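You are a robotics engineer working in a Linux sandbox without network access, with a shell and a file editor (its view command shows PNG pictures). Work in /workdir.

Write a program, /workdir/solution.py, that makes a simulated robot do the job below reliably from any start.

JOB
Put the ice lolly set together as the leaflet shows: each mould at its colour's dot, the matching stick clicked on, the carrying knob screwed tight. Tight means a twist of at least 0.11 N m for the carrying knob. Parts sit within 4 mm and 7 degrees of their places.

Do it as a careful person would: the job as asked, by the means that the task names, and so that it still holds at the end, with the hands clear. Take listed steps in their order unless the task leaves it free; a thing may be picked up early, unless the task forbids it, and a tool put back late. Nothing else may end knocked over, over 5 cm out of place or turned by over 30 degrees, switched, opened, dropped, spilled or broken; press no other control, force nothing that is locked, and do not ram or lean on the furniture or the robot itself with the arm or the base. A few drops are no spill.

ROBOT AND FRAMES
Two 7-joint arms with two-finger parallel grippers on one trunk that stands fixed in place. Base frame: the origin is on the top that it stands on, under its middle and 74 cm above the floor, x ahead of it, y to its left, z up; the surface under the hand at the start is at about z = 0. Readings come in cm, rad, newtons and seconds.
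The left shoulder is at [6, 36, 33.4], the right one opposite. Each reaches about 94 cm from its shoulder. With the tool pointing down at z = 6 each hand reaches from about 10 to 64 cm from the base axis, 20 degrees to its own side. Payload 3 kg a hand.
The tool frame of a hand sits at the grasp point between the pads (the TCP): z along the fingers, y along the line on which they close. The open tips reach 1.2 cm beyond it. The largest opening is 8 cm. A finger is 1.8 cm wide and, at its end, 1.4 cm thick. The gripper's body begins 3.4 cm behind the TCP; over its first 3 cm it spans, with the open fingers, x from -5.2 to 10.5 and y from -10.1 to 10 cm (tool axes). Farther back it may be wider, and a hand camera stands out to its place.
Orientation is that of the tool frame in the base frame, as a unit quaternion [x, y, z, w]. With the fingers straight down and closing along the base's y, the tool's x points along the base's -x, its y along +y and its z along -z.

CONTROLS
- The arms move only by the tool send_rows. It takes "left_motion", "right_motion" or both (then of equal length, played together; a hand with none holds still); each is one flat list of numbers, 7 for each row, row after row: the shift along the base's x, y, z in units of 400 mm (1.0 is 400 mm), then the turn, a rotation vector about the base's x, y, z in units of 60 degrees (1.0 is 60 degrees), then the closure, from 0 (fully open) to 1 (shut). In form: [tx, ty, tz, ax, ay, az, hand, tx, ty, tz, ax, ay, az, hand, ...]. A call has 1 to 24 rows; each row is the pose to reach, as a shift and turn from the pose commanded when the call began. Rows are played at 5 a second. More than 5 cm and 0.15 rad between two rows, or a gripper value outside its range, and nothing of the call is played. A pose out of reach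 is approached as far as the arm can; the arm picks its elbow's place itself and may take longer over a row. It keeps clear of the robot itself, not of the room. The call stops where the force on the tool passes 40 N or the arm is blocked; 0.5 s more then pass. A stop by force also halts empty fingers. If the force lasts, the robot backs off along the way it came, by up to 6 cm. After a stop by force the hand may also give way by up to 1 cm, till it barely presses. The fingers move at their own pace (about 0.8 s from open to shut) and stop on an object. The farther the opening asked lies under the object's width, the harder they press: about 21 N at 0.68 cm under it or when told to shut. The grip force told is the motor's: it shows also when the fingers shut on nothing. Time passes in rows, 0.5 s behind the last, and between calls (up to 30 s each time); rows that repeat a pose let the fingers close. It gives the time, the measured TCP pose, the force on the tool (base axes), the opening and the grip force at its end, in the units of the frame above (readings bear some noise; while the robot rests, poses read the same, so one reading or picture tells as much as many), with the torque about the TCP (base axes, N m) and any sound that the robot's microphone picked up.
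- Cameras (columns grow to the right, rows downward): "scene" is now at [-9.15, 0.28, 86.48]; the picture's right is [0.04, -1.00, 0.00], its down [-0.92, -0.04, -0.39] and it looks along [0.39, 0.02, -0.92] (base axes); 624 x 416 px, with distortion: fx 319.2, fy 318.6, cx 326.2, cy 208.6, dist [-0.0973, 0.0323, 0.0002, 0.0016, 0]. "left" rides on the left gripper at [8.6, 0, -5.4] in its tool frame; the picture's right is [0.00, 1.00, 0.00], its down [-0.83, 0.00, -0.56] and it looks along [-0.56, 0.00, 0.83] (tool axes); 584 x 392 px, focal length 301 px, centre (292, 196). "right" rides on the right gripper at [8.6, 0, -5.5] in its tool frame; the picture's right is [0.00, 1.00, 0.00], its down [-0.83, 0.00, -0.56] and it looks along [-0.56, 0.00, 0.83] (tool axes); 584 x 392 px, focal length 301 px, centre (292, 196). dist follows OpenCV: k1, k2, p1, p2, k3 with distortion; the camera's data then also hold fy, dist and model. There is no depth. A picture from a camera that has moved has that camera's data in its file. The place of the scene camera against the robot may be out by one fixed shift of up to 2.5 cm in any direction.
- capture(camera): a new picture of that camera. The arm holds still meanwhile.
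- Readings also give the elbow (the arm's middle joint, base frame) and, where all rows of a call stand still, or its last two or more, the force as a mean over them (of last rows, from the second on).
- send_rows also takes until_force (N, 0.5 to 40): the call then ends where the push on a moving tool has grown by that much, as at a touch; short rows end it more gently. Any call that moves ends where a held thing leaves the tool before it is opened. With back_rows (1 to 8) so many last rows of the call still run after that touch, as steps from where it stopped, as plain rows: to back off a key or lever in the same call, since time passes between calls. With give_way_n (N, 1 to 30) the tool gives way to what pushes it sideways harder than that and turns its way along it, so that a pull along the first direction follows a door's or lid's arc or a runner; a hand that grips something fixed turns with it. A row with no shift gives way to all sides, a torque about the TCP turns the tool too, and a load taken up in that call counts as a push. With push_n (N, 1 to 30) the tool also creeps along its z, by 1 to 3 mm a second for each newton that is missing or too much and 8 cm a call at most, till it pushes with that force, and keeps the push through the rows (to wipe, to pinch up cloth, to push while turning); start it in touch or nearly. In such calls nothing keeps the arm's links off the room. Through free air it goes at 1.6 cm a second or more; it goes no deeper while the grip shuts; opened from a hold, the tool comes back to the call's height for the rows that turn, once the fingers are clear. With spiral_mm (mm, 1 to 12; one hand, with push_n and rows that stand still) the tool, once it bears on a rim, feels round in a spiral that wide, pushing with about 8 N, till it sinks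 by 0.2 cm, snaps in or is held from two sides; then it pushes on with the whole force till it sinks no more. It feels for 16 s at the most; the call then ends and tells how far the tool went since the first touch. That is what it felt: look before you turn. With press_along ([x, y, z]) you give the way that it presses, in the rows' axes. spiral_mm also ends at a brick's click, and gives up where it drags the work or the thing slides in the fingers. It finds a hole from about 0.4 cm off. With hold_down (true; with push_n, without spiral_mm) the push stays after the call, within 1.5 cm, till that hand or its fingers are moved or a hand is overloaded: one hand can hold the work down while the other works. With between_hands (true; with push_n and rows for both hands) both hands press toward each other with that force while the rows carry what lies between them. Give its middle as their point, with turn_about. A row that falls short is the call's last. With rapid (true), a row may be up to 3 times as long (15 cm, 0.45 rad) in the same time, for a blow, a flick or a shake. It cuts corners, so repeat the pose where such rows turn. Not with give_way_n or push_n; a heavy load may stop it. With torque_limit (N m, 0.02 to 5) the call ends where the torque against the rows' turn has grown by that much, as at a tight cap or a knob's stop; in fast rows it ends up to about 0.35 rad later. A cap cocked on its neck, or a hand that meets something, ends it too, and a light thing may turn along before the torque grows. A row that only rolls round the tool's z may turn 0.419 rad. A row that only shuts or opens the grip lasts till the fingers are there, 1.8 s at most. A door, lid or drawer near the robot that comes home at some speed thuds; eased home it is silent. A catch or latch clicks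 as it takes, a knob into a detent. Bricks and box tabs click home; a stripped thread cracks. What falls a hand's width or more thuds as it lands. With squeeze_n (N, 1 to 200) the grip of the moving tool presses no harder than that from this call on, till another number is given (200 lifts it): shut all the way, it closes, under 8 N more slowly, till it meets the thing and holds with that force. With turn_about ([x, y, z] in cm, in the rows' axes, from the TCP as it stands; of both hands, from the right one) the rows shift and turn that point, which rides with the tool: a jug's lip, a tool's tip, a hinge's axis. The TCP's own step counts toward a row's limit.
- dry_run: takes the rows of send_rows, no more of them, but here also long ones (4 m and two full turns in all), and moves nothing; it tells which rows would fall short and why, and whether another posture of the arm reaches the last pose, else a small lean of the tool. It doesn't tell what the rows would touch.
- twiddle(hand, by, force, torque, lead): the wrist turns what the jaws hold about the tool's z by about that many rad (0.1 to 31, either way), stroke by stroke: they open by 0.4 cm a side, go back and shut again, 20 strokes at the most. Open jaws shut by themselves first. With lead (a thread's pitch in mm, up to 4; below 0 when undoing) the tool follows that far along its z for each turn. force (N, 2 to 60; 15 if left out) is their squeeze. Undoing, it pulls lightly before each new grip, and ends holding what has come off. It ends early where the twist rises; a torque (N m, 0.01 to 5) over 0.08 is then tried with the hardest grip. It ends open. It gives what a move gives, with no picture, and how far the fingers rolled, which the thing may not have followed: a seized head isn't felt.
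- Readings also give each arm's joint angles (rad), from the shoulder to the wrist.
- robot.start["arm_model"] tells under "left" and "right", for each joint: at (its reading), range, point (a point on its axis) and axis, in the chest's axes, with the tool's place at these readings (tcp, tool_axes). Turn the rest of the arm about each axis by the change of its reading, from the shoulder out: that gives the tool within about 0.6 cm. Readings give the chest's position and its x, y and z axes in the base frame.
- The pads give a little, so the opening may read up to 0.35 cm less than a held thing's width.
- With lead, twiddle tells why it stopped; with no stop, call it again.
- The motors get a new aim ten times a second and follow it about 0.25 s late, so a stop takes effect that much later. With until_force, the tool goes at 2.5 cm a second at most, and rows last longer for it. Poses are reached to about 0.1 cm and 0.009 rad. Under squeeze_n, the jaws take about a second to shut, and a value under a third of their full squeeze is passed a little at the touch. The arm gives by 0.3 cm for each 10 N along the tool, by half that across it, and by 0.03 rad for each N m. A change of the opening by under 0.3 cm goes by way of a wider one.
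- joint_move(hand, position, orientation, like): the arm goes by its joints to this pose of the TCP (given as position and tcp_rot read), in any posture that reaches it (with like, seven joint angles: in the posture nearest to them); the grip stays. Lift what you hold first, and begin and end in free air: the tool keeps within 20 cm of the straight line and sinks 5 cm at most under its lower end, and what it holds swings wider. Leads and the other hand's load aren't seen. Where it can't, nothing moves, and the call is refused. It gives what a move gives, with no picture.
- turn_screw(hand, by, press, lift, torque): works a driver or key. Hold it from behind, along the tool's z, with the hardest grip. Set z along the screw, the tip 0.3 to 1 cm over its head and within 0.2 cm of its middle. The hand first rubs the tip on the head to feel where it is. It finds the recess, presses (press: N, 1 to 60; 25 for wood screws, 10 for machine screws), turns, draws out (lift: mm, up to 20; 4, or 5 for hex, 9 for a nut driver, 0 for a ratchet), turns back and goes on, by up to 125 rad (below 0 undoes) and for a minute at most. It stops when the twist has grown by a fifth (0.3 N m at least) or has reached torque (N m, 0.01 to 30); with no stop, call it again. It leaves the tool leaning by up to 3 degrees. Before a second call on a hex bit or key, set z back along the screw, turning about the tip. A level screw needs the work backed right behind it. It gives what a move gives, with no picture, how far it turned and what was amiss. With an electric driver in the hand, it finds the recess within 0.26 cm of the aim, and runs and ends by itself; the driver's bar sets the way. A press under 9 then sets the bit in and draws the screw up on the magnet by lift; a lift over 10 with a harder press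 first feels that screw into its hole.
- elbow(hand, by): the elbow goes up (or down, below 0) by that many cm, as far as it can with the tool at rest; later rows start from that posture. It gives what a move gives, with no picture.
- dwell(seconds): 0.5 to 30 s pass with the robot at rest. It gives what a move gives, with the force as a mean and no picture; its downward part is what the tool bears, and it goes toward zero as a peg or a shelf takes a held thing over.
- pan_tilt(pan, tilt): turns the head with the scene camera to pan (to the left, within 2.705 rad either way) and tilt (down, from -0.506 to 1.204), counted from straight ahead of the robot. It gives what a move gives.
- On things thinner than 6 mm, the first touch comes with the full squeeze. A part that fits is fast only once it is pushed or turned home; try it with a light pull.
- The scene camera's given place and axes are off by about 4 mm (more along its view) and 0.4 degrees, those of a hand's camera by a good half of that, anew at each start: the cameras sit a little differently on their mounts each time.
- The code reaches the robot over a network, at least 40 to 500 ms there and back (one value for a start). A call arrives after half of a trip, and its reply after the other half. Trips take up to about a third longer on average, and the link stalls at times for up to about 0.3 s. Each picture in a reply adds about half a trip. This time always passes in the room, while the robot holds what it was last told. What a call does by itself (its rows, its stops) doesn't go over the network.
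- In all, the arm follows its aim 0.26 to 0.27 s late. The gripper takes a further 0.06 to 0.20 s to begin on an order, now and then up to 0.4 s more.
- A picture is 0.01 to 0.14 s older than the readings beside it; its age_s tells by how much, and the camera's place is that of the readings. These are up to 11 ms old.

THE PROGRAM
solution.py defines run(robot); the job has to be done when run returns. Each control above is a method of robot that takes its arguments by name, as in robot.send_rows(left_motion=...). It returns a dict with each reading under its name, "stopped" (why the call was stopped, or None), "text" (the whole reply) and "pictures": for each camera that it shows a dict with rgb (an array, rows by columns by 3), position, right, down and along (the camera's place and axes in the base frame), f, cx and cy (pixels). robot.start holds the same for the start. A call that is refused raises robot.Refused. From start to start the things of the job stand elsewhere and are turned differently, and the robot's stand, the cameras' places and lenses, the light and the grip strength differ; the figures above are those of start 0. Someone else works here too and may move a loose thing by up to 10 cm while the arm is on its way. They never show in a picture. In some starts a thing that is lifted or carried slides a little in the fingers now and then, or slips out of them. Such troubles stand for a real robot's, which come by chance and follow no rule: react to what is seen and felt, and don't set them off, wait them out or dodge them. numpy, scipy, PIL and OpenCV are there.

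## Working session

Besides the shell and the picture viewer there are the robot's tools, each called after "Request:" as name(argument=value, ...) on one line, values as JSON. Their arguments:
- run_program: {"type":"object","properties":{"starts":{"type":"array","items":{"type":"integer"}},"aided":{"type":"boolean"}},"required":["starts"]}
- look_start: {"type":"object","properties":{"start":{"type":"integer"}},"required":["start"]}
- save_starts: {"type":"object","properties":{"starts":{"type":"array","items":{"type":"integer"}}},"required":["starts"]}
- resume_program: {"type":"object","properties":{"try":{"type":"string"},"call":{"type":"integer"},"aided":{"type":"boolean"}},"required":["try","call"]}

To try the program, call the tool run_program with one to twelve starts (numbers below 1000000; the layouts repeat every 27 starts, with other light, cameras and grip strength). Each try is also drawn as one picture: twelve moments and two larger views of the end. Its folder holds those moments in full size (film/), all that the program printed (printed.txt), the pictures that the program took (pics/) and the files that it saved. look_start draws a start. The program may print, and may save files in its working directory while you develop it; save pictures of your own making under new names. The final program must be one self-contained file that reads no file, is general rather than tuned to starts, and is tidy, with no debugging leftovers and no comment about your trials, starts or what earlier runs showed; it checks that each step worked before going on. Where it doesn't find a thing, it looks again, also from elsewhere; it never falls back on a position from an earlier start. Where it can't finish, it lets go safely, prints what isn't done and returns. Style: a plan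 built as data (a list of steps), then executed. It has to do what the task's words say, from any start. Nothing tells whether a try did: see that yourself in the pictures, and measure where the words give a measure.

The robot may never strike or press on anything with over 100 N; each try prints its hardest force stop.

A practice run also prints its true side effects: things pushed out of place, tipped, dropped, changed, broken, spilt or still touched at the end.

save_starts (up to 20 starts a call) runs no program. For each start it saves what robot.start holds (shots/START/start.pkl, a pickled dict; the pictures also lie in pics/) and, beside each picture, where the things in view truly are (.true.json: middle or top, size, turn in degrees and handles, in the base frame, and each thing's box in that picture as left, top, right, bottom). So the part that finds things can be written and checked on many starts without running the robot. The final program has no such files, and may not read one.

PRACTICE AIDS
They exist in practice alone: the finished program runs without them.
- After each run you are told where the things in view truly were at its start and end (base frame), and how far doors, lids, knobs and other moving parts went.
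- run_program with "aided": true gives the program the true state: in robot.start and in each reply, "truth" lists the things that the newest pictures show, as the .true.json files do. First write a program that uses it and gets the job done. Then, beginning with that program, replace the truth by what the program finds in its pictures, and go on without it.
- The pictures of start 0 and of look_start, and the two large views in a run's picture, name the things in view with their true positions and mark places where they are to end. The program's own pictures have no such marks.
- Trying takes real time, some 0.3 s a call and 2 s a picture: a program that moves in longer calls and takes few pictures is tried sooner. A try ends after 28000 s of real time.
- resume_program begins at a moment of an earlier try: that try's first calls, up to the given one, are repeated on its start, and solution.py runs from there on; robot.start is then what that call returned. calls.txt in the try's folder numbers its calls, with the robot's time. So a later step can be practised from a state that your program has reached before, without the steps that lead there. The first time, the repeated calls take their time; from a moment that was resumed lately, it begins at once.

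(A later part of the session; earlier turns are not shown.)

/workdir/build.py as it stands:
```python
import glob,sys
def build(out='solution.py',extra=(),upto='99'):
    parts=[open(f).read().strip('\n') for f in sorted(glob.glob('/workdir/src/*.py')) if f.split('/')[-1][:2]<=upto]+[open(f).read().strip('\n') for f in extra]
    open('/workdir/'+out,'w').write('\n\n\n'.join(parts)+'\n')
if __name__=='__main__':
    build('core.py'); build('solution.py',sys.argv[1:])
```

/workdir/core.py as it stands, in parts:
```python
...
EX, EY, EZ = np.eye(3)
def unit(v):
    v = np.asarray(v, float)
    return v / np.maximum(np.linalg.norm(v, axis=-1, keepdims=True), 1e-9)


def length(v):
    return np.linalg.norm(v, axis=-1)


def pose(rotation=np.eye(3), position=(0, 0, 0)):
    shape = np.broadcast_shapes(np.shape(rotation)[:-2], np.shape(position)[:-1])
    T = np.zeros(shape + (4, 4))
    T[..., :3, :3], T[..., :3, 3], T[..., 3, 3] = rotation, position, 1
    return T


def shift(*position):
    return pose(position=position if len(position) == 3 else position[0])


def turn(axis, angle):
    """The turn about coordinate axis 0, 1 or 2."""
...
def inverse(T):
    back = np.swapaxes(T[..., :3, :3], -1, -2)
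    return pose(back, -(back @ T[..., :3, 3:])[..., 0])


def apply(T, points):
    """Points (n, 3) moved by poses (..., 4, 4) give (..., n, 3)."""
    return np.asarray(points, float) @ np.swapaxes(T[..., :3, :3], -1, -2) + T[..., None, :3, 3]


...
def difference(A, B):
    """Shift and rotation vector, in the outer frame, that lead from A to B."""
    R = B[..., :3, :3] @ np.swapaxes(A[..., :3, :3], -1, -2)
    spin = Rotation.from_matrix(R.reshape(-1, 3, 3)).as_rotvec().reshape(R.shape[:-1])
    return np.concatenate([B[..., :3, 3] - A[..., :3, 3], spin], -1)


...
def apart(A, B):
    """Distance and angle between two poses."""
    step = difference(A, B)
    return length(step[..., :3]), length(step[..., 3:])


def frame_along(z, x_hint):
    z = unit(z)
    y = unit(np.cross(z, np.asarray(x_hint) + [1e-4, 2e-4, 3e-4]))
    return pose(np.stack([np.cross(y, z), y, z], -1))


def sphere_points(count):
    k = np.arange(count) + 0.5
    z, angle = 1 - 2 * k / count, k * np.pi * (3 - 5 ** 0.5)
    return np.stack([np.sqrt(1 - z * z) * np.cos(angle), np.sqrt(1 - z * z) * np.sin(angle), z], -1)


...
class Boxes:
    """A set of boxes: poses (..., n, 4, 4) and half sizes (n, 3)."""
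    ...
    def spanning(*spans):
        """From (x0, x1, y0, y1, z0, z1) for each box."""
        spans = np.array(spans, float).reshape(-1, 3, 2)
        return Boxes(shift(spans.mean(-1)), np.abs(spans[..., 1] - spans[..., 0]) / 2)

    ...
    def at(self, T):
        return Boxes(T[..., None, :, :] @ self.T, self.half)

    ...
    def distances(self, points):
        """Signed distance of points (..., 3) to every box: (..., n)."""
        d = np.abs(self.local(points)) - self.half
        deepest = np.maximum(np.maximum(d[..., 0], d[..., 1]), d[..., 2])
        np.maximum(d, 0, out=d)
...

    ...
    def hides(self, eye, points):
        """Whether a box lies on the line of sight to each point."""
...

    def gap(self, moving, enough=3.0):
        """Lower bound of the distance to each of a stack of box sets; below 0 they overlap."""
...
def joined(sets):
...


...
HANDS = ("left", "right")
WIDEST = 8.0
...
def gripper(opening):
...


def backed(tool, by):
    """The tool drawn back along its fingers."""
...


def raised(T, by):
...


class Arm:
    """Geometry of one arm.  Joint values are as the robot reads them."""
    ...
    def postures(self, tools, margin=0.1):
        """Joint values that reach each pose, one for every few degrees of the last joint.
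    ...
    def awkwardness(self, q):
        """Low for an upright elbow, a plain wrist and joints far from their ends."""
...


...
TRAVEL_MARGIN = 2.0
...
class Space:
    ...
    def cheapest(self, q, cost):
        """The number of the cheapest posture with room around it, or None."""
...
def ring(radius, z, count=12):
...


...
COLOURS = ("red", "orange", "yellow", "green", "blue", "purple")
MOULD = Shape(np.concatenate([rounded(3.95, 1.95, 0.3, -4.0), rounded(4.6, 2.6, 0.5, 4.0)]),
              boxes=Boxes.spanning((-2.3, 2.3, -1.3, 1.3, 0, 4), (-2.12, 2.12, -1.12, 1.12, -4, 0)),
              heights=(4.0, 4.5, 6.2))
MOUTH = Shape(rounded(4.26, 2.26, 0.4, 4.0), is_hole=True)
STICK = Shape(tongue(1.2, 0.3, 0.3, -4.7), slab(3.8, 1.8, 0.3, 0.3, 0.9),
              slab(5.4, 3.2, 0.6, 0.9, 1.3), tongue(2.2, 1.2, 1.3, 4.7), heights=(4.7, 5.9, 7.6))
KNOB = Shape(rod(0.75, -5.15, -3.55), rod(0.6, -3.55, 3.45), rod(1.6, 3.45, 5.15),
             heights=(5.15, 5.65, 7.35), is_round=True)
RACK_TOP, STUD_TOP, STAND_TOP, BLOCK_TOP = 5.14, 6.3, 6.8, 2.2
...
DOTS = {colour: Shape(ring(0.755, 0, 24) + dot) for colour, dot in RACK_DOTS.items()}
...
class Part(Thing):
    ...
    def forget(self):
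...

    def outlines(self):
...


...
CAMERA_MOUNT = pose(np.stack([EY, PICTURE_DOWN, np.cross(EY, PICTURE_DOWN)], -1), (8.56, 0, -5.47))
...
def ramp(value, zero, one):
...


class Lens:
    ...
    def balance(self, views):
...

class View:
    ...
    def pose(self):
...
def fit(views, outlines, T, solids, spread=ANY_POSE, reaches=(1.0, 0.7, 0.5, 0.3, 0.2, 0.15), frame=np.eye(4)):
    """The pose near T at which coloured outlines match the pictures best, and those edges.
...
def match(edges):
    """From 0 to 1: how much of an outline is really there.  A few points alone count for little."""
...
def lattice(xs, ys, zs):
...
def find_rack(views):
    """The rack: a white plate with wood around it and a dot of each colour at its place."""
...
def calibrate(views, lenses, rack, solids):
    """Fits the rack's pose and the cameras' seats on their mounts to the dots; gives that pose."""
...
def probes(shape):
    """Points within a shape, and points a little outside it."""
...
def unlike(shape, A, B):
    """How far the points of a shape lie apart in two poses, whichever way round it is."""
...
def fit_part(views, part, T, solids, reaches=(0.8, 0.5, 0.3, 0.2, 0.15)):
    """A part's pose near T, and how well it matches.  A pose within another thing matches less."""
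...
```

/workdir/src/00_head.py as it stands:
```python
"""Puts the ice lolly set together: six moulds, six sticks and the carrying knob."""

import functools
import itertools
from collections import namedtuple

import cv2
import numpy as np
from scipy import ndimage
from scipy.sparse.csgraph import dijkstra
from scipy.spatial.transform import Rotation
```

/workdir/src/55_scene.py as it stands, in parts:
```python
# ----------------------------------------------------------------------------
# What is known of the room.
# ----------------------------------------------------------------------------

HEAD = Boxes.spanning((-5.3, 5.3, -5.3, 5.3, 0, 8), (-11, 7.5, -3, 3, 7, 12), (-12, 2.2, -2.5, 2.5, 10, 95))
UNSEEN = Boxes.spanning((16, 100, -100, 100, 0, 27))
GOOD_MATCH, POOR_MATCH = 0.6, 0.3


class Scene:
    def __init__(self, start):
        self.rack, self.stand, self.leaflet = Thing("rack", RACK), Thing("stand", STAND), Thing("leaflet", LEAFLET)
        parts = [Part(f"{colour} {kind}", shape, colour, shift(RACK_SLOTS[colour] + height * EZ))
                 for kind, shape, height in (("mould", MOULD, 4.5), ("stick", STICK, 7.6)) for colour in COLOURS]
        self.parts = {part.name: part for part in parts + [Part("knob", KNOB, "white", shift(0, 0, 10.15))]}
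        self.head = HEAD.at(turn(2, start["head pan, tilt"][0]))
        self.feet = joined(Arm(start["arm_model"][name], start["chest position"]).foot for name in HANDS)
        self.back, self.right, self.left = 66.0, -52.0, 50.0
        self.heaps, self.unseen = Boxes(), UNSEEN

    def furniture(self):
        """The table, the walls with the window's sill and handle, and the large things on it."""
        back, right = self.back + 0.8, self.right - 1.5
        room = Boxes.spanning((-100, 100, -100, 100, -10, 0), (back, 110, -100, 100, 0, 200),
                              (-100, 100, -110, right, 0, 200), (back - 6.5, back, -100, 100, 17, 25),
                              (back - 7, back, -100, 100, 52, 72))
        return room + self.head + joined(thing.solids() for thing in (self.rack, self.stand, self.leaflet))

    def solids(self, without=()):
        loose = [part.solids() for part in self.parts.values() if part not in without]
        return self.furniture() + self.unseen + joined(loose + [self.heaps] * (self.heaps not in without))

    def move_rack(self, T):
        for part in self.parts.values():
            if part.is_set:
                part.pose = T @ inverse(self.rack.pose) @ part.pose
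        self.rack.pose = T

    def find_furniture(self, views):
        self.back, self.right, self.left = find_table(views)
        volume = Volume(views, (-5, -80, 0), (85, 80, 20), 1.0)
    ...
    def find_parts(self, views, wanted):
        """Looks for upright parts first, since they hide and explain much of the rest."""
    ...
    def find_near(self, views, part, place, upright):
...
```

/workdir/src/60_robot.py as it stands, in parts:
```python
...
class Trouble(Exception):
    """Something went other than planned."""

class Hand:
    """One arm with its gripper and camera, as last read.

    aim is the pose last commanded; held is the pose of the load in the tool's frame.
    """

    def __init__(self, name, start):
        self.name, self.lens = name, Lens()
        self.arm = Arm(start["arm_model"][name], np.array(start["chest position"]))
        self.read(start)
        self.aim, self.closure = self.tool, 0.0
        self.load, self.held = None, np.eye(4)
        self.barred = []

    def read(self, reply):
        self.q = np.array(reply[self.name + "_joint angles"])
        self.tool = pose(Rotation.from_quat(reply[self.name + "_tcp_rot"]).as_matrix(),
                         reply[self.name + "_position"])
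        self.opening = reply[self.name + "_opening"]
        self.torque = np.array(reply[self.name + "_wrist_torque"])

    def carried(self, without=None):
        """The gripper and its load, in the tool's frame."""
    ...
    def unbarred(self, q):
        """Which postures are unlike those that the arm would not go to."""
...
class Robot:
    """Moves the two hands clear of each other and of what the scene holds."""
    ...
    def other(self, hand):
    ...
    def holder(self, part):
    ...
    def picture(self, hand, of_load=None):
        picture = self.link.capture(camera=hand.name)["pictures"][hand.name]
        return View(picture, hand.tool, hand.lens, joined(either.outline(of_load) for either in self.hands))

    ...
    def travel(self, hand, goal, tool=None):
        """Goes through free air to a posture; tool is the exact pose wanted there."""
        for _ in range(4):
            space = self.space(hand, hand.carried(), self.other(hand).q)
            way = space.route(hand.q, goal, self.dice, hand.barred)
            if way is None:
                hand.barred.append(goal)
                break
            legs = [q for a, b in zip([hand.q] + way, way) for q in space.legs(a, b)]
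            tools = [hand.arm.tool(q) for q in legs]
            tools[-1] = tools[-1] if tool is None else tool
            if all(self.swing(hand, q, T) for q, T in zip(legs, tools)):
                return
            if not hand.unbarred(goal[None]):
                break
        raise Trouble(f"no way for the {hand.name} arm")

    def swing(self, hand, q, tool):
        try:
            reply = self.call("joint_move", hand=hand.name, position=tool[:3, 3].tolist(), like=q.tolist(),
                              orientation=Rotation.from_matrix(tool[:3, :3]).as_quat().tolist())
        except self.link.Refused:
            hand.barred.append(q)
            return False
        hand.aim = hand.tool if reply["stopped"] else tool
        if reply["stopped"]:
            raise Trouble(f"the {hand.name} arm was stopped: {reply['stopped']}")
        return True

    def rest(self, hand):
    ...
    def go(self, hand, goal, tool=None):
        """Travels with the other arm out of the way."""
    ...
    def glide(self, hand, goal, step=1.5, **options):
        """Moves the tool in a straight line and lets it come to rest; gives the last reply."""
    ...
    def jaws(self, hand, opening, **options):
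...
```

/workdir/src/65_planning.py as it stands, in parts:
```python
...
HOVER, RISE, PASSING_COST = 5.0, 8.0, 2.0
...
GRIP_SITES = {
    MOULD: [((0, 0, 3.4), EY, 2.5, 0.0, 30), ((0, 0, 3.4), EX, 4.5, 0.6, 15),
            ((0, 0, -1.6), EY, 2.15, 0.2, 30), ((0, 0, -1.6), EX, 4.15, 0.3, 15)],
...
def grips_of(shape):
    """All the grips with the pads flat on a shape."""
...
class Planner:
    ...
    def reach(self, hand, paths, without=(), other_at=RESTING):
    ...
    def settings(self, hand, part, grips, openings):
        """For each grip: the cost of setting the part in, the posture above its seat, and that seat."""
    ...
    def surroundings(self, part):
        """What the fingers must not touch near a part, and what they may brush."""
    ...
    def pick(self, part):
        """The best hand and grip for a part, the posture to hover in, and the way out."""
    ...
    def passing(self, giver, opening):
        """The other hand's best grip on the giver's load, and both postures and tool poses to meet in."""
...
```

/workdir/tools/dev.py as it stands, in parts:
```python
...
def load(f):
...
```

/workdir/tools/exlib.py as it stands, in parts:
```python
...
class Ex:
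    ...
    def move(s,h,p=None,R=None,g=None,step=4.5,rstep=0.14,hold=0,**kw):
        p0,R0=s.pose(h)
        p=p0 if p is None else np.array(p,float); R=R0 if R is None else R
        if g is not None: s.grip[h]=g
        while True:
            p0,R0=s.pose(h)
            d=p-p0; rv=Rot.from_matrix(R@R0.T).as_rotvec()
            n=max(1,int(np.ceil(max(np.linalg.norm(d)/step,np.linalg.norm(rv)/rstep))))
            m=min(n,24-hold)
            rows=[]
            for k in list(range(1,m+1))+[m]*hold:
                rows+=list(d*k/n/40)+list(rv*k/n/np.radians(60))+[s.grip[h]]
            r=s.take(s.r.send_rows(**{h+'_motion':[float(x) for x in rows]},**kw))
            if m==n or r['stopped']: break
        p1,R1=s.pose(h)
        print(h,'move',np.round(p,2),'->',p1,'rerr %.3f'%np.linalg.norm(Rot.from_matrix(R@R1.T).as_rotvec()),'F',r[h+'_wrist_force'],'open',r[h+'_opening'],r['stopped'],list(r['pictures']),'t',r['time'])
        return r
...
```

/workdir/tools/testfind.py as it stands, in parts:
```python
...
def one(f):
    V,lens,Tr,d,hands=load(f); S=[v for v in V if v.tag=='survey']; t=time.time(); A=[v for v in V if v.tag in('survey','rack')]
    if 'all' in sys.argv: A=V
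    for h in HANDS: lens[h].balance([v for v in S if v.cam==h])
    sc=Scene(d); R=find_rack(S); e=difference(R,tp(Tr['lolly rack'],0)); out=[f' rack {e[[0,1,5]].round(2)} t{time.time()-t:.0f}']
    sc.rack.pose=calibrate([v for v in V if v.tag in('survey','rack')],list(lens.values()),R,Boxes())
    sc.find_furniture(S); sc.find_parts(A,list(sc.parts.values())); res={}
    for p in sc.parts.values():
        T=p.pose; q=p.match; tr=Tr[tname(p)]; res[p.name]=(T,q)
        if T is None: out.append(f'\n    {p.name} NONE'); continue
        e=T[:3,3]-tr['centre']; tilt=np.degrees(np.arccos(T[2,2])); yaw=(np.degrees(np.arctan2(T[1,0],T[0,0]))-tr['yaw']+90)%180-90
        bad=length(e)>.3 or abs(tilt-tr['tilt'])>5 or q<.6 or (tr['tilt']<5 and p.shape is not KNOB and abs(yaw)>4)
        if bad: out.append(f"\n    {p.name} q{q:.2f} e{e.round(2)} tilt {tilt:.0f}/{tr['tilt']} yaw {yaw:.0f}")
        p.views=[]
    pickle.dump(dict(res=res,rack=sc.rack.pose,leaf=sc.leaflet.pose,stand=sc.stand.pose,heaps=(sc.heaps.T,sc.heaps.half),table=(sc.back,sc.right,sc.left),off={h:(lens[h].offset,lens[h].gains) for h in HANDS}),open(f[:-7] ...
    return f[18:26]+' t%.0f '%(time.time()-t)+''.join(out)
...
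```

```bash
cd /workdir && python - <<'E'
def sub(f,a,b,cnt=1):
    s=open(f).read(); assert a in s,(f,a); open(f,'w').write(s.replace(a,b,cnt))
sub('src/65_planning.py',"((0, 0, 3.4), EY, 2.5, 0.0, 30), ((0, 0, 3.4), EX","((0, 0, 3.6), EY, 2.5, 0.0, 30), ((0, 0, 3.6), EX")
sub('src/55_scene.py','''        self.feet = joined(Arm(start["arm_model"][name], start["chest position"]).foot for name in HANDS)
''','''        arms = [Arm(start["arm_model"][name], start["chest position"]) for name in HANDS]
        self.feet = joined(arm.foot + COLUMN.at(shift(arm.shoulder)) for arm in arms)
''')
sub('src/55_scene.py','''UNSEEN =''','''COLUMN = joined(Boxes.spanning((-5.8, 5.8, -2.4, 2.4, -33, 0)).at(turn(2, k * np.pi / 4)) for k in range(4))
UNSEEN =''')
sub('src/55_scene.py','''        self.heaps, self.unseen = Boxes(), UNSEEN
''','''        self.heaps, self.unseen, self.outdated = Boxes(), UNSEEN, True
''')
open('src/70_looking.py','w').write('''# ----------------------------------------------------------------------------
# Looking with the hand cameras.
# ----------------------------------------------------------------------------

# From where to where the left hand looks over its half of the table; the right does the same.
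OVERVIEW = [((50, 38, 44), (48, 42, 0)), ((34, 42, 42), (24, 42, 0)),
            ((26, 14, 42), (24, 26, 0)), ((46, 6, 42), (38, 6, 0))]
FROM_ELSEWHERE = [((30, 4, 40), (10, 10, 0)), ((26, 26, 40), (46, 30, 0)), ((54, 26, 44), (64, 32, 0)),
                  ((52, 44, 40), (34, 30, 0)), ((28, 46, 42), (8, 54, 0))]
CLOSE = 22.0
IN_HAND = np.array([0.8, 0.12, 0.8, 0.02, 0.25, 0.02])
NEAR_BY = np.array([0.4, 0.4, 0.3, 0.06, 0.06, 0.08])
IN_RACK = np.array([0.3, 0.3, 1e-3, 1e-4, 1e-4, 0.03])


def clarity(edges):
    """Like match, but for however little of the outline is in view; None if that is too little."""
    contrast = np.concatenate([np.zeros(0)] + [found.contrast for found in edges])
    return contrast.mean() if len(contrast) > 20 else None


class Eyes:
    def __init__(self, robot):
        self.robot, self.scene = robot, robot.scene

    def look(self, hands, eyes, target, eye_costs):
        """A picture of the target from one of the eyes, or None if no hand gets there."""
        cameras = frame_along(target - eyes, EY)[:, None] @ turn(2, np.arange(12) * np.pi / 6)
        cameras[..., :3, 3] = eyes[:, None]
        tools = cameras.reshape(-1, 4, 4) @ inverse(CAMERA_MOUNT)
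        options = []
        for hand in hands:
            space = self.robot.space(hand, hand.carried())
            fitting = np.flatnonzero(space.solids.gap(space.carried.at(tools)) > TRAVEL_MARGIN)
            q, index = hand.arm.postures(tools[fitting], margin=0.15)
            cost = hand.arm.awkwardness(q) + 0.2 * length(q - hand.q) + eye_costs[fitting[index] // 12]
            q, cost = q[hand.unbarred(q)], cost[hand.unbarred(q)]
            best = space.cheapest(q, cost)
            if best is not None:
                options.append((cost[best], hand, q[best]))
        for _, hand, q in sorted(options, key=lambda option: option[0]):
            with contextlib.suppress(NoWay):
                self.robot.go(hand, q)
                return self.robot.picture(hand)
        return None

    def look_from(self, hand, eye, target):
        asides = np.concatenate([[0 * EX, 4 * EZ], ring(4, 0, 4), ring(6, 7, 4)])
        view = self.look([hand], eye + asides, np.array(target, float), 0.08 * length(asides))
        return [view] if view else []

    def look_closely(self, part):
        """A picture of a part from near by, from a side that it has not been seen from yet."""
        points, middle = apply(part.pose, probes(part.shape)[0]), part.pose[:3, 3]
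        directions, solids = sphere_points(130)[:39], self.scene.solids([part]) + self.scene.feet
        costs = 1 - directions[:, 2] + [4 * solids.hides(middle + CLOSE * way, points).mean() for way in directions]
        for view in self.close_views(part):
            costs += 2 * ramp(directions @ unit(view.eye() - middle), 0.65, 1)
        return self.look(self.robot.hands, middle + CLOSE * directions, middle, costs)

    @staticmethod
    def close_views(part):
        return [view for view in part.views if length(view.eye() - part.pose[:3, 3]) < CLOSE + 4]

    def sweep(self, outlooks):
        views = []
        for hand in self.robot.hands:
            side = np.array([1, np.sign(hand.arm.shoulder[1]), 1])
            own = [view for eye, target in outlooks for view in self.look_from(hand, side * eye, side * target)]
            if own:
                hand.lens.balance(own)
            views += own
        return views

    def view_rack(self):
        """Pictures of the rack from both of its long sides, with both hands."""
        views = []
        for hand, ahead in zip(self.robot.hands, (1, -1)):
            middle = apply(self.scene.rack.pose, [RACK_TOP * EZ])[0]
            for eye in apply(self.scene.rack.pose, [(5 * ahead, 12, 30), (-5 * ahead, -12, 30)]):
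                views += self.look_from(hand, eye, middle)
        return views

    def survey(self, outlooks):
        """Finds everything anew, and learns how the cameras sit on their mounts."""
        scene, lenses = self.scene, [hand.lens for hand in self.robot.hands]
        for hand in self.robot.hands:
            self.robot.rest(hand)
        scene.unseen, scene.outdated = UNSEEN, True
        views = self.sweep(outlooks)
        rack = find_rack(views)
        if rack is None:
            views += self.sweep(FROM_ELSEWHERE)
            rack = find_rack(views)
        if rack is None:
            raise Trouble("the rack is not to be seen")
        wanted = [part for part in scene.parts.values() if not part.is_set and not self.robot.holder(part)]
        for part in wanted:
            part.forget()
        scene.move_rack(rack)
        scene.move_rack(calibrate(views, lenses, scene.rack.pose, scene.in_rack()))
        scene.find_furniture(views)
        scene.find_parts(views, wanted)
        scene.move_rack(calibrate(views + self.view_rack(), lenses, scene.rack.pose, scene.in_rack()))
        scene.outdated = False

    def lose_track(self, thing):
        self.scene.outdated = True
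        return Trouble(f"the {thing.name} is not where it was")

    def locate(self, part):
        """Makes sure of a part's pose; one that lies about is looked at from near by."""
        if part.pose is None:
            self.survey(OVERVIEW + FROM_ELSEWHERE)
        if part.pose is None:
            raise Trouble(f"the {part.name} is not to be seen")
        for _ in range(4):
            if part.match > GOOD_MATCH and (part.pose[2, 2] > 0.99 or len(self.close_views(part)) > 1):
                return
            view = self.look_closely(part)
            if view is None:
                return
            part.views = part.views + [view]
            part.pose, part.match = fit_part(part.views, part, part.pose, self.scene.solids([part]))
            if part.match < GOOD_MATCH:
                self.scene.find_near(part.views, part, part.pose[:3, 3], upright=False)
            if self.refit(part, view, NEAR_BY / 4)[1] < 0.3:
                raise self.lose_track(part)

    def refit(self, part, view, spread=NEAR_BY):
        """A part's pose in one new picture, and how clearly it is there."""
        standing = part.shape is MOULD and part.pose[2, 2] > 0.99
        T, edges = fit([view], part.outlines()[-1 if standing else 0:], part.pose, self.scene.solids([part]),
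                       spread * ([1, 1, 1, 0.2, 0.2, 1] if standing else 1))
        return T, clarity(edges) or 0.0

    def confirm(self, hand, part):
        """Updates the pose of the part that the hand hovers over."""
        T, seen = self.refit(part, self.robot.picture(hand))
        if seen < 0.45 or unlike(part.shape, T, part.pose) > 2:
            raise self.lose_track(part)
        part.pose = T

    def inspect(self, hand, views):
        """Measures how the load lies in the fingers; the first view is the hand's own.

        Gives how clearly it is there, or None if too little of it would be in view.
        """
        tool, solids = views[0].given @ inverse(CAMERA_MOUNT), self.scene.furniture()
        best = (-1.0, hand.held, None)
        for pitch, x, z in [(0, 0, 0)] + list(itertools.product((0, -0.3, 0.3, -0.6, 0.6), (-0.5, 0.5), (0, 1))):
            guess = tool @ turn(1, pitch) @ shift(x, 0, z) @ hand.held
            T, edges = fit(views, hand.load.outlines(), guess, solids, IN_HAND, frame=tool)
            if match(edges) - 0.1 * abs(pitch) > best[0]:
                best = match(edges) - 0.1 * abs(pitch), inverse(tool) @ T, clarity(edges)
            if best[2] is None or best[2] > 0.7:
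                break
        if best[2] and best[2] > 0.45:
            hand.held = best[1]
        return best[2]

    def find_seat(self, hand, view, seat):
        """Where the load has to go, from a picture taken above its seat."""
        scene, part = self.scene, hand.load
        hiding = scene.in_rack() + part.shape.boxes.at(hand.tool @ hand.held)
        rack, edges = fit([view], [(DOTS[colour], colour) for colour in COLOURS], scene.rack.pose, hiding,
                          IN_RACK, (0.8, 0.4, 0.2, 0.15))
        seen = clarity(edges)
        if seen and seen > 0.4:
            scene.move_rack(rack)
        target = scene.rack.pose @ seat
        if part.shape is STICK:
            mould = scene.parts[f"{part.colour} mould"]
            hiding = scene.in_rack([mould]) + part.shape.boxes.at(hand.tool @ hand.held)
            mould.pose, edges = fit([view], [(MOUTH, part.colour)], scene.rack.pose @ mould.seat, hiding,
                                    IN_RACK * [1, 1, 1, 1, 1, 2], (0.6, 0.4, 0.2, 0.15))
            target, seen = mould.pose @ inverse(mould.seat) @ seat, clarity(edges)
        if not seen or seen < 0.4:
            raise self.lose_track(scene.rack)
        return target

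    def sits_right(self, part, views):
        """Whether pictures show the part in its seat."""
        seat = self.scene.rack.pose @ part.seat
        T, edges = fit(views, part.outlines()[-1:], part.pose, self.scene.in_rack([part]),
                       NEAR_BY * [1, 1, 1, 0.3, 0.3, 1])
        if (clarity(edges) or 0) < 0.35:
            return False
        part.pose = T
        return length(T[:3, 3] - seat[:3, 3]) < 0.4 and unlike(part.shape, T, seat) < 0.8
''')
sub('src/55_scene.py','''    def move_rack(self, T):''','''    def in_rack(self, without=()):
        return joined(part.solids() for part in self.parts.values() if part.is_set and part not in without)

    def move_rack(self, T):''')
sub('src/00_head.py',"import functools","import contextlib\nimport functools")
sub('src/60_robot.py','''class Hand:''','''class NoWay(Trouble):
    """An arm cannot get to where it should; nothing else has happened."""


class Hand:''')
sub('src/60_robot.py','raise Trouble(f"no way','raise NoWay(f"no way')
open('src/80_handling.py','w').write('''# ----------------------------------------------------------------------------
# Handling the parts.
# ----------------------------------------------------------------------------

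TOUCH = 3.5

# How far above its seat a part begins to fit closely, how far above it comes to rest when
# pushed, and with how many newtons.
Fitting = namedtuple("Fitting", "entry rest push")
FITTINGS = {MOULD: Fitting(4.7, 0.0, 5), STICK: Fitting(0.7, 0.0, 12), KNOB: Fitting(1.3, 0.87, 5)}

KNOB_GRIP, KNOB_OPENING = 4.4, 4.4
TIGHT = 0.18


class Worker:
    def __init__(self, link):
        self.scene = Scene(link.start)
        self.robot = Robot(link, self.scene)
        self.eyes, self.planner = Eyes(self.robot), Planner(self.robot)

    def get_ready(self):
        """Takes both hands up and back, clear of whatever may stand on the table."""
        for hand in self.robot.hands:
            up = raised(hand.aim, max(0, 36 - hand.aim[2, 3]))
            self.robot.glide(hand, up, step=4)
            if up[0, 3] > 52:
                self.robot.glide(hand, shift(52 - up[0, 3], 0, 2) @ up, step=4)
            self.robot.rest(hand)

    def let_go(self, hand):
        """Opens the fingers and draws them back."""
        self.robot.jaws(hand, hand.release)
        hand.load = None
        self.robot.glide(hand, backed(hand.aim, HOVER))

    def take(self, hand, grip, part_pose):
        """Goes in from hovering and shuts the fingers; backs out if that fails."""
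        robot, tool = self.robot, part_pose @ grip.tool
        hand.release = grip.opening
        robot.glide(hand, backed(tool, HOVER))
        reply = robot.glide(hand, tool, step=0.8, until_force=TOUCH)
        if reply["stopped"] and length(hand.tool[:3, 3] - tool[:3, 3]) > 0.35:
            self.let_go(hand)
            raise Trouble("the fingers met something on the way in")
        robot.jaws(hand, 0)
        if grip.width > 0.6 and hand.opening < 0.08:
            self.let_go(hand)
            raise Trouble("the fingers shut on nothing")

    def pick_up(self, part):
        robot = self.robot
        self.eyes.locate(part)
        hand, grip, posture, way_out = self.planner.pick(part)
        part.failed_grips.append(part.pose @ grip.tool)
        robot.jaws(hand, grip.opening)
        robot.go(hand, posture, backed(part.pose @ grip.tool, HOVER))
        self.eyes.confirm(hand, part)
        if self.planner.surroundings(part)[0].gap(gripper(grip.opening).at(part.pose @ grip.tool)) < -0.1:
            raise Trouble("there is less room than it seemed")
        self.take(hand, grip, part.pose)
        hand.load, hand.held, start = part, inverse(grips_of(part.shape).tool[grip.number]), hand.aim
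        part.forget()
        for by in way_out:
            if robot.glide(hand, shift(by) @ start, step=0.8, until_force=10)["stopped"]:
                self.scene.outdated = True
                self.let_go(hand)
                raise Trouble("it did not come away")
        return hand

    def check_load(self, hand, views=None):
        """Measures how the load lies in the fingers; gives it up if that cannot be made out."""
        seen = self.eyes.inspect(hand, views or [self.robot.picture(hand, hand.load)])
        if seen is not None and seen < 0.45:
            self.put_down(hand)
            raise Trouble("it is not in the fingers as it should be")

    def put_down(self, hand):
        """Lays whatever the fingers hold on a free spot of the table."""
        robot, self.scene.outdated = self.robot, True
        if hand.opening > 0.08:
            spots = lattice(np.arange(20, 50, 3), np.arange(-48, 49, 3), [3])
            room = (self.scene.solids() + self.scene.feet)[1:].distances(spots).min(-1)
            spots = spots[np.argsort(0.02 * length(spots - hand.tool[:3, 3]) + 0.1 * spots[:, 1].clip(10) - room.clip(0, 13))[:8]]
            tools = (shift(spots)[:, None] @ turn(1, np.pi) @ turn(2, np.arange(8) * np.pi / 4)).reshape(-1, 4, 4)
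            q, cost = self.planner.reach(hand, np.stack([tools, raised(tools, 10)], 1))
            best = (cost + 0.02 * np.arange(len(cost))).argmin()
            if cost[best] == np.inf:
                raise NoWay("no place to lay it down")
            robot.go(hand, q[best], raised(tools[best], 10))
            robot.glide(hand, raised(tools[best], -1.4), step=0.6, until_force=TOUCH - 1)
        hand.release = min(hand.opening + 2.5, WIDEST)
        self.let_go(hand)

    def pass_over(self, giver):
        """Gives the load to the other hand, which takes it in a better grip."""
        robot, taker, part = self.robot, self.robot.other(giver), giver.load
        grip, giver_posture, giver_tool, taker_posture, taker_tool = self.planner.passing(giver, giver.release)
        robot.jaws(taker, grip.opening)
        robot.go(giver, giver_posture, giver_tool)
        robot.travel(taker, taker_posture, taker_tool)
        self.check_load(giver, [robot.picture(hand, part) for hand in (giver, taker)])
        tool = giver.tool @ giver.held @ grip.tool
        if gripper(giver.release).at(giver.tool).gap(gripper(grip.opening).at(tool)) < 0.2:
            raise Trouble("it has slid in the fingers")
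        self.take(taker, grip, giver.tool @ giver.held)
        taker.load, taker.held = part, inverse(grip.tool)
        self.let_go(giver)
        return taker

    def bring(self, part):
        """Brings a part above its seat in a grip that can set it in; gives the hand and that seat."""
        if self.scene.outdated:
            self.eyes.survey(OVERVIEW)
        hand = self.robot.holder(part) or self.pick_up(part)
        for _ in range(4):
            self.check_load(hand)
            (cost,), (posture,), (seat,) = self.planner.settings(hand, part, inverse(hand.held)[None], [hand.release])
            if cost < 2.5 * PASSING_COST:
                self.robot.go(hand, posture, raised(self.scene.rack.pose @ seat @ inverse(hand.held), RISE))
                return hand, seat
            hand = self.pass_over(hand)
        raise Trouble("no grip was found to set it in with")

    def lower(self, hand, seat):
        """Lowers the load into its seat and pushes it home; comes back up if it does not go in."""
        robot, part, fitting = self.robot, hand.load, FITTINGS[hand.load.shape]
        view = robot.picture(hand, part)
        self.check_load(hand, [view])
        target = self.eyes.find_seat(hand, view, seat)
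        goal = target @ inverse(hand.held)
        if self.scene.in_rack().gap(gripper(hand.release).at(goal)) < 0.1:
            raise Trouble("it has slid in the fingers")
        robot.glide(hand, raised(goal, RISE))
        aim = goal
        if not robot.glide(hand, raised(goal, fitting.entry + 0.5), step=0.5, until_force=TOUCH)["stopped"]:
            aim = shift((hand.aim - hand.tool)[:3, 3] * [1, 1, 0]) @ goal
            robot.glide(hand, raised(aim, -0.7), step=0.3, until_force=fitting.push)
        if abs(hand.tool[2, 3] - goal[2, 3] - fitting.rest) > 0.35:
            robot.glide(hand, raised(aim, RISE))
            raise Trouble("it did not go into its seat")
        return target

    def set_in(self, part):
        """Sets a mould into the rack, or clicks a stick onto its mould."""
        hand, seat = self.bring(part)
        target = self.lower(hand, seat)
        self.let_go(hand)
        part.pose, part.match, part.is_set = target, 1.0, True
        if not self.eyes.sits_right(part, [self.robot.picture(hand)]):
            part.is_set = False
            raise self.eyes.lose_track(part)

    def screw_on(self, part):
        """Sets the knob on its stud and turns it, stroke by stroke, till it is tight."""
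        robot = self.robot
        hand, seat = self.bring(part)
        target = self.lower(hand, seat)
        print("knob on", hand.tool[:3, 3], hand.q)
        part.pose, part.match, part.is_set = target, 1.0, True
''')
sub('src/60_robot.py',"self.load, self.held = None, np.eye(4)","self.load, self.held, self.release = None, np.eye(4), WIDEST")
sub('src/60_robot.py',"held is the pose of the load in the tool's frame.","held is the pose of the load in the tool's frame, and\n    release the opening that lets go of it.")
open('src/90_plan.py','w').write('''# ----------------------------------------------------------------------------
# The job.
# ----------------------------------------------------------------------------

Step = namedtuple("Step", "action part text")

LEAFLET_ORDER = ("yellow", "orange", "red", "purple", "blue", "green")
PLAN = ([Step(Worker.set_in, f"{colour} mould", f"set the {colour} mould at its dot") for colour in LEAFLET_ORDER]
        + [Step(Worker.set_in, f"{colour} stick", f"click the {colour} stick on") for colour in LEAFLET_ORDER]
        + [Step(Worker.screw_on, "knob", "screw the carrying knob tight")])
ATTEMPTS = 8


def carry_out(worker, step):
    """Tries a step until it has been seen to work; tells whether it has."""
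    part = worker.scene.parts[step.part]
    for _ in range(ATTEMPTS):
        if part.is_set:
            break
        try:
            step.action(worker, part)
        except Trouble as trouble:
            print(f"Trying to {step.text}: {trouble}.")
    return part.is_set


def run(robot):
    worker = Worker(robot)
    worker.get_ready()
    all(carry_out(worker, step) for step in PLAN)
    undone = [step.text for step in PLAN if not worker.scene.parts[step.part].is_set]
    print("Not done: " + "; ".join(undone) + "." if undone else "The lolly set is put together.")
''')
E
cat > tools/devlog.py <<'E'
# ---- development logging (never part of the final program)
import pickle, time, traceback
np.set_printoptions(precision=2, suppress=True, linewidth=200)
_LOG = dict(events=[], pics=[]); _OUT = open('dev.txt', 'w'); _S = dict(truth={}, t=0.0, n=0, w=None)
def _say(*a): print(f"[{_S['n']} {_S['t']:.0f}s]", *a, file=_OUT, flush=True)
def _true(part):
    return _S['truth'].get('carrying knob' if part.name == 'knob' else 'lolly rack' if part.name == 'rack' else part.name.replace(' ', ' lolly '))
def _err(part, T):
    t = _true(part)
    if t is None or T is None: return ''
    yaw = (np.degrees(np.arctan2(T[1, 0], T[0, 0])) - t['yaw'] + 90) % 180 - 90
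    return f" ERR {T[:3, 3] - t['centre']} tilt {np.degrees(np.arccos(T[2, 2].clip(-1, 1))):.0f}/{t['tilt']} yaw {yaw:.0f}"
def _state(w):
    s = w.scene
    return dict(parts={n: (p.pose, p.match, p.is_set) for n, p in s.parts.items()}, rack=s.rack.pose, stand=s.stand.pose, leaf=s.leaflet.pose,
                heaps=(s.heaps.T, s.heaps.half), table=(s.back, s.right, s.left),
                hands={h.name: dict(q=h.q, tool=h.tool, opening=h.opening, held=h.held, load=h.load and h.load.name, release=h.release, off=h.lens.offset, gains=h.lens.gains) for h in w.robot.hands})
class _Link:
    def __init__(s, link): s.link, s.start, s.Refused = link, link.start, link.Refused
    def __getattr__(s, name):
        def call(**k):
            _S['n'] += 1
            try: r = getattr(s.link, name)(**k)
            except s.link.Refused as e:
                _say('REFUSED', name, str(e)[:200]); raise
            _S['t'] = r.get('time', _S['t'])
            if name == 'capture':
                _S['truth'] = {t['name']: t for t in r.get('truth') or []}
                p = dict(r['pictures'][k['camera']]); p['rgb'] = cv2.imencode('.png', np.asarray(p['rgb']))[1]
                _LOG['pics'].append(dict(n=_S['n'], cam=k['camera'], pic=p, truth=_S['truth'], state=_state(_S['w'])))
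                _say('  pic', len(_LOG['pics']) - 1, k['camera'])
            else:
                h = k.get('hand') or ('left' if 'left_motion' in k else 'right')
                _say('  ', name, h, np.array(r[h + '_position']), 'o', r[h + '_opening'], 'F', r[h + '_wrist_force'], 'Tz', r[h + '_wrist_torque'][2],
                     {a: b for a, b in k.items() if a not in ('hand', 'position', 'like', 'orientation') and 'motion' not in a} or '', r['stopped'] or '', r.get('heard') or '',
                     f"dq {np.abs(np.array(r[h + '_joint angles']) - k['like']).max():.2f}" if 'like' in k else '')
            return r
        return call
def _wrap(cls, name, show):
    f = getattr(cls, name)
    def g(self, *a, **k):
        t = time.process_time(); r = f(self, *a, **k)
        _say(name, show(self, r, *a, **k), f'({time.process_time() - t:.1f}s)'); return r
    setattr(cls, name, g)
def _grip(g, sh):
    b = grips_of(sh)[g.number]
    return f"z{b.tool[2, 3]:.1f} w{g.width} p{np.degrees(np.arccos(-b.tool[2, 2].clip(-1, 1))):.0f} s{g.short} k{np.degrees(apart(b.tool, g.tool)[1]):.0f}"
_wrap(Planner, 'pick', lambda s, r, p: (_LOG['events'].append(('pick', p.name, _state(_S['w']))), f'{p.name} {r[0].name} {_grip(r[1], p.shape)} q{r[2]}')[1])
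_wrap(Planner, 'passing', lambda s, r, g, o: f'{_grip(r[0], g.load.shape)}')
_wrap(Eyes, 'survey', lambda s, r, o: (_LOG['events'].append(('survey', '', _state(_S['w']))), ' '.join(f'{n[:3]}{n.split()[-1][0]}:{p.match:.2f}' for n, p in s.scene.parts.items()))[1])
_wrap(Eyes, 'refit', lambda s, r, p, v, *a: f'{p.name} {r[1]:.2f} moved {difference(p.pose, r[0])}' + _err(p, r[0]))
_wrap(Eyes, 'inspect', lambda s, r, h, v: f'{h.load.name} {r and round(r, 2)} held {h.held[:3, 3]} z{h.held[:3, 2]}' + _err(h.load, h.tool @ h.held))
_wrap(Eyes, 'find_seat', lambda s, r, h, v, seat: f'{r[:3, 3]}' + (_err(s.scene.parts[h.load.colour + ' mould'], raised(r, -3.1)) if h.load.shape is STICK else _err(s.scene.rack, raised(s.scene.rack.pose, 3.2))))
_wrap(Eyes, 'sits_right', lambda s, r, p, v: f'{p.name} {r} off {(inverse(s.scene.rack.pose @ p.seat) @ p.pose)[:3, 3]}' + _err(p, p.pose))
_winit = Worker.__init__
def _init(self, link): _winit(self, link); _S['w'] = self
Worker.__init__ = _init
_print = print
def print(*a, **k):
    _print(*a, **k)
    if 'file' not in k: _say('PRINT', *a)
_run = run
def run(robot):
    try: _run(_Link(robot))
    except Exception: print(traceback.format_exc()[-900:])
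    finally:
        _LOG['events'].append(('end', '', _state(_S['w']))); pickle.dump(_LOG, open('log.pkl', 'wb')); _print(f"calls {_S['n']} pics {len(_LOG['pics'])} cpu {time.process_time():.0f}")
E
./py build.py tools/devlog.py; ./py -c "import core"
```

```text
(no output)
```

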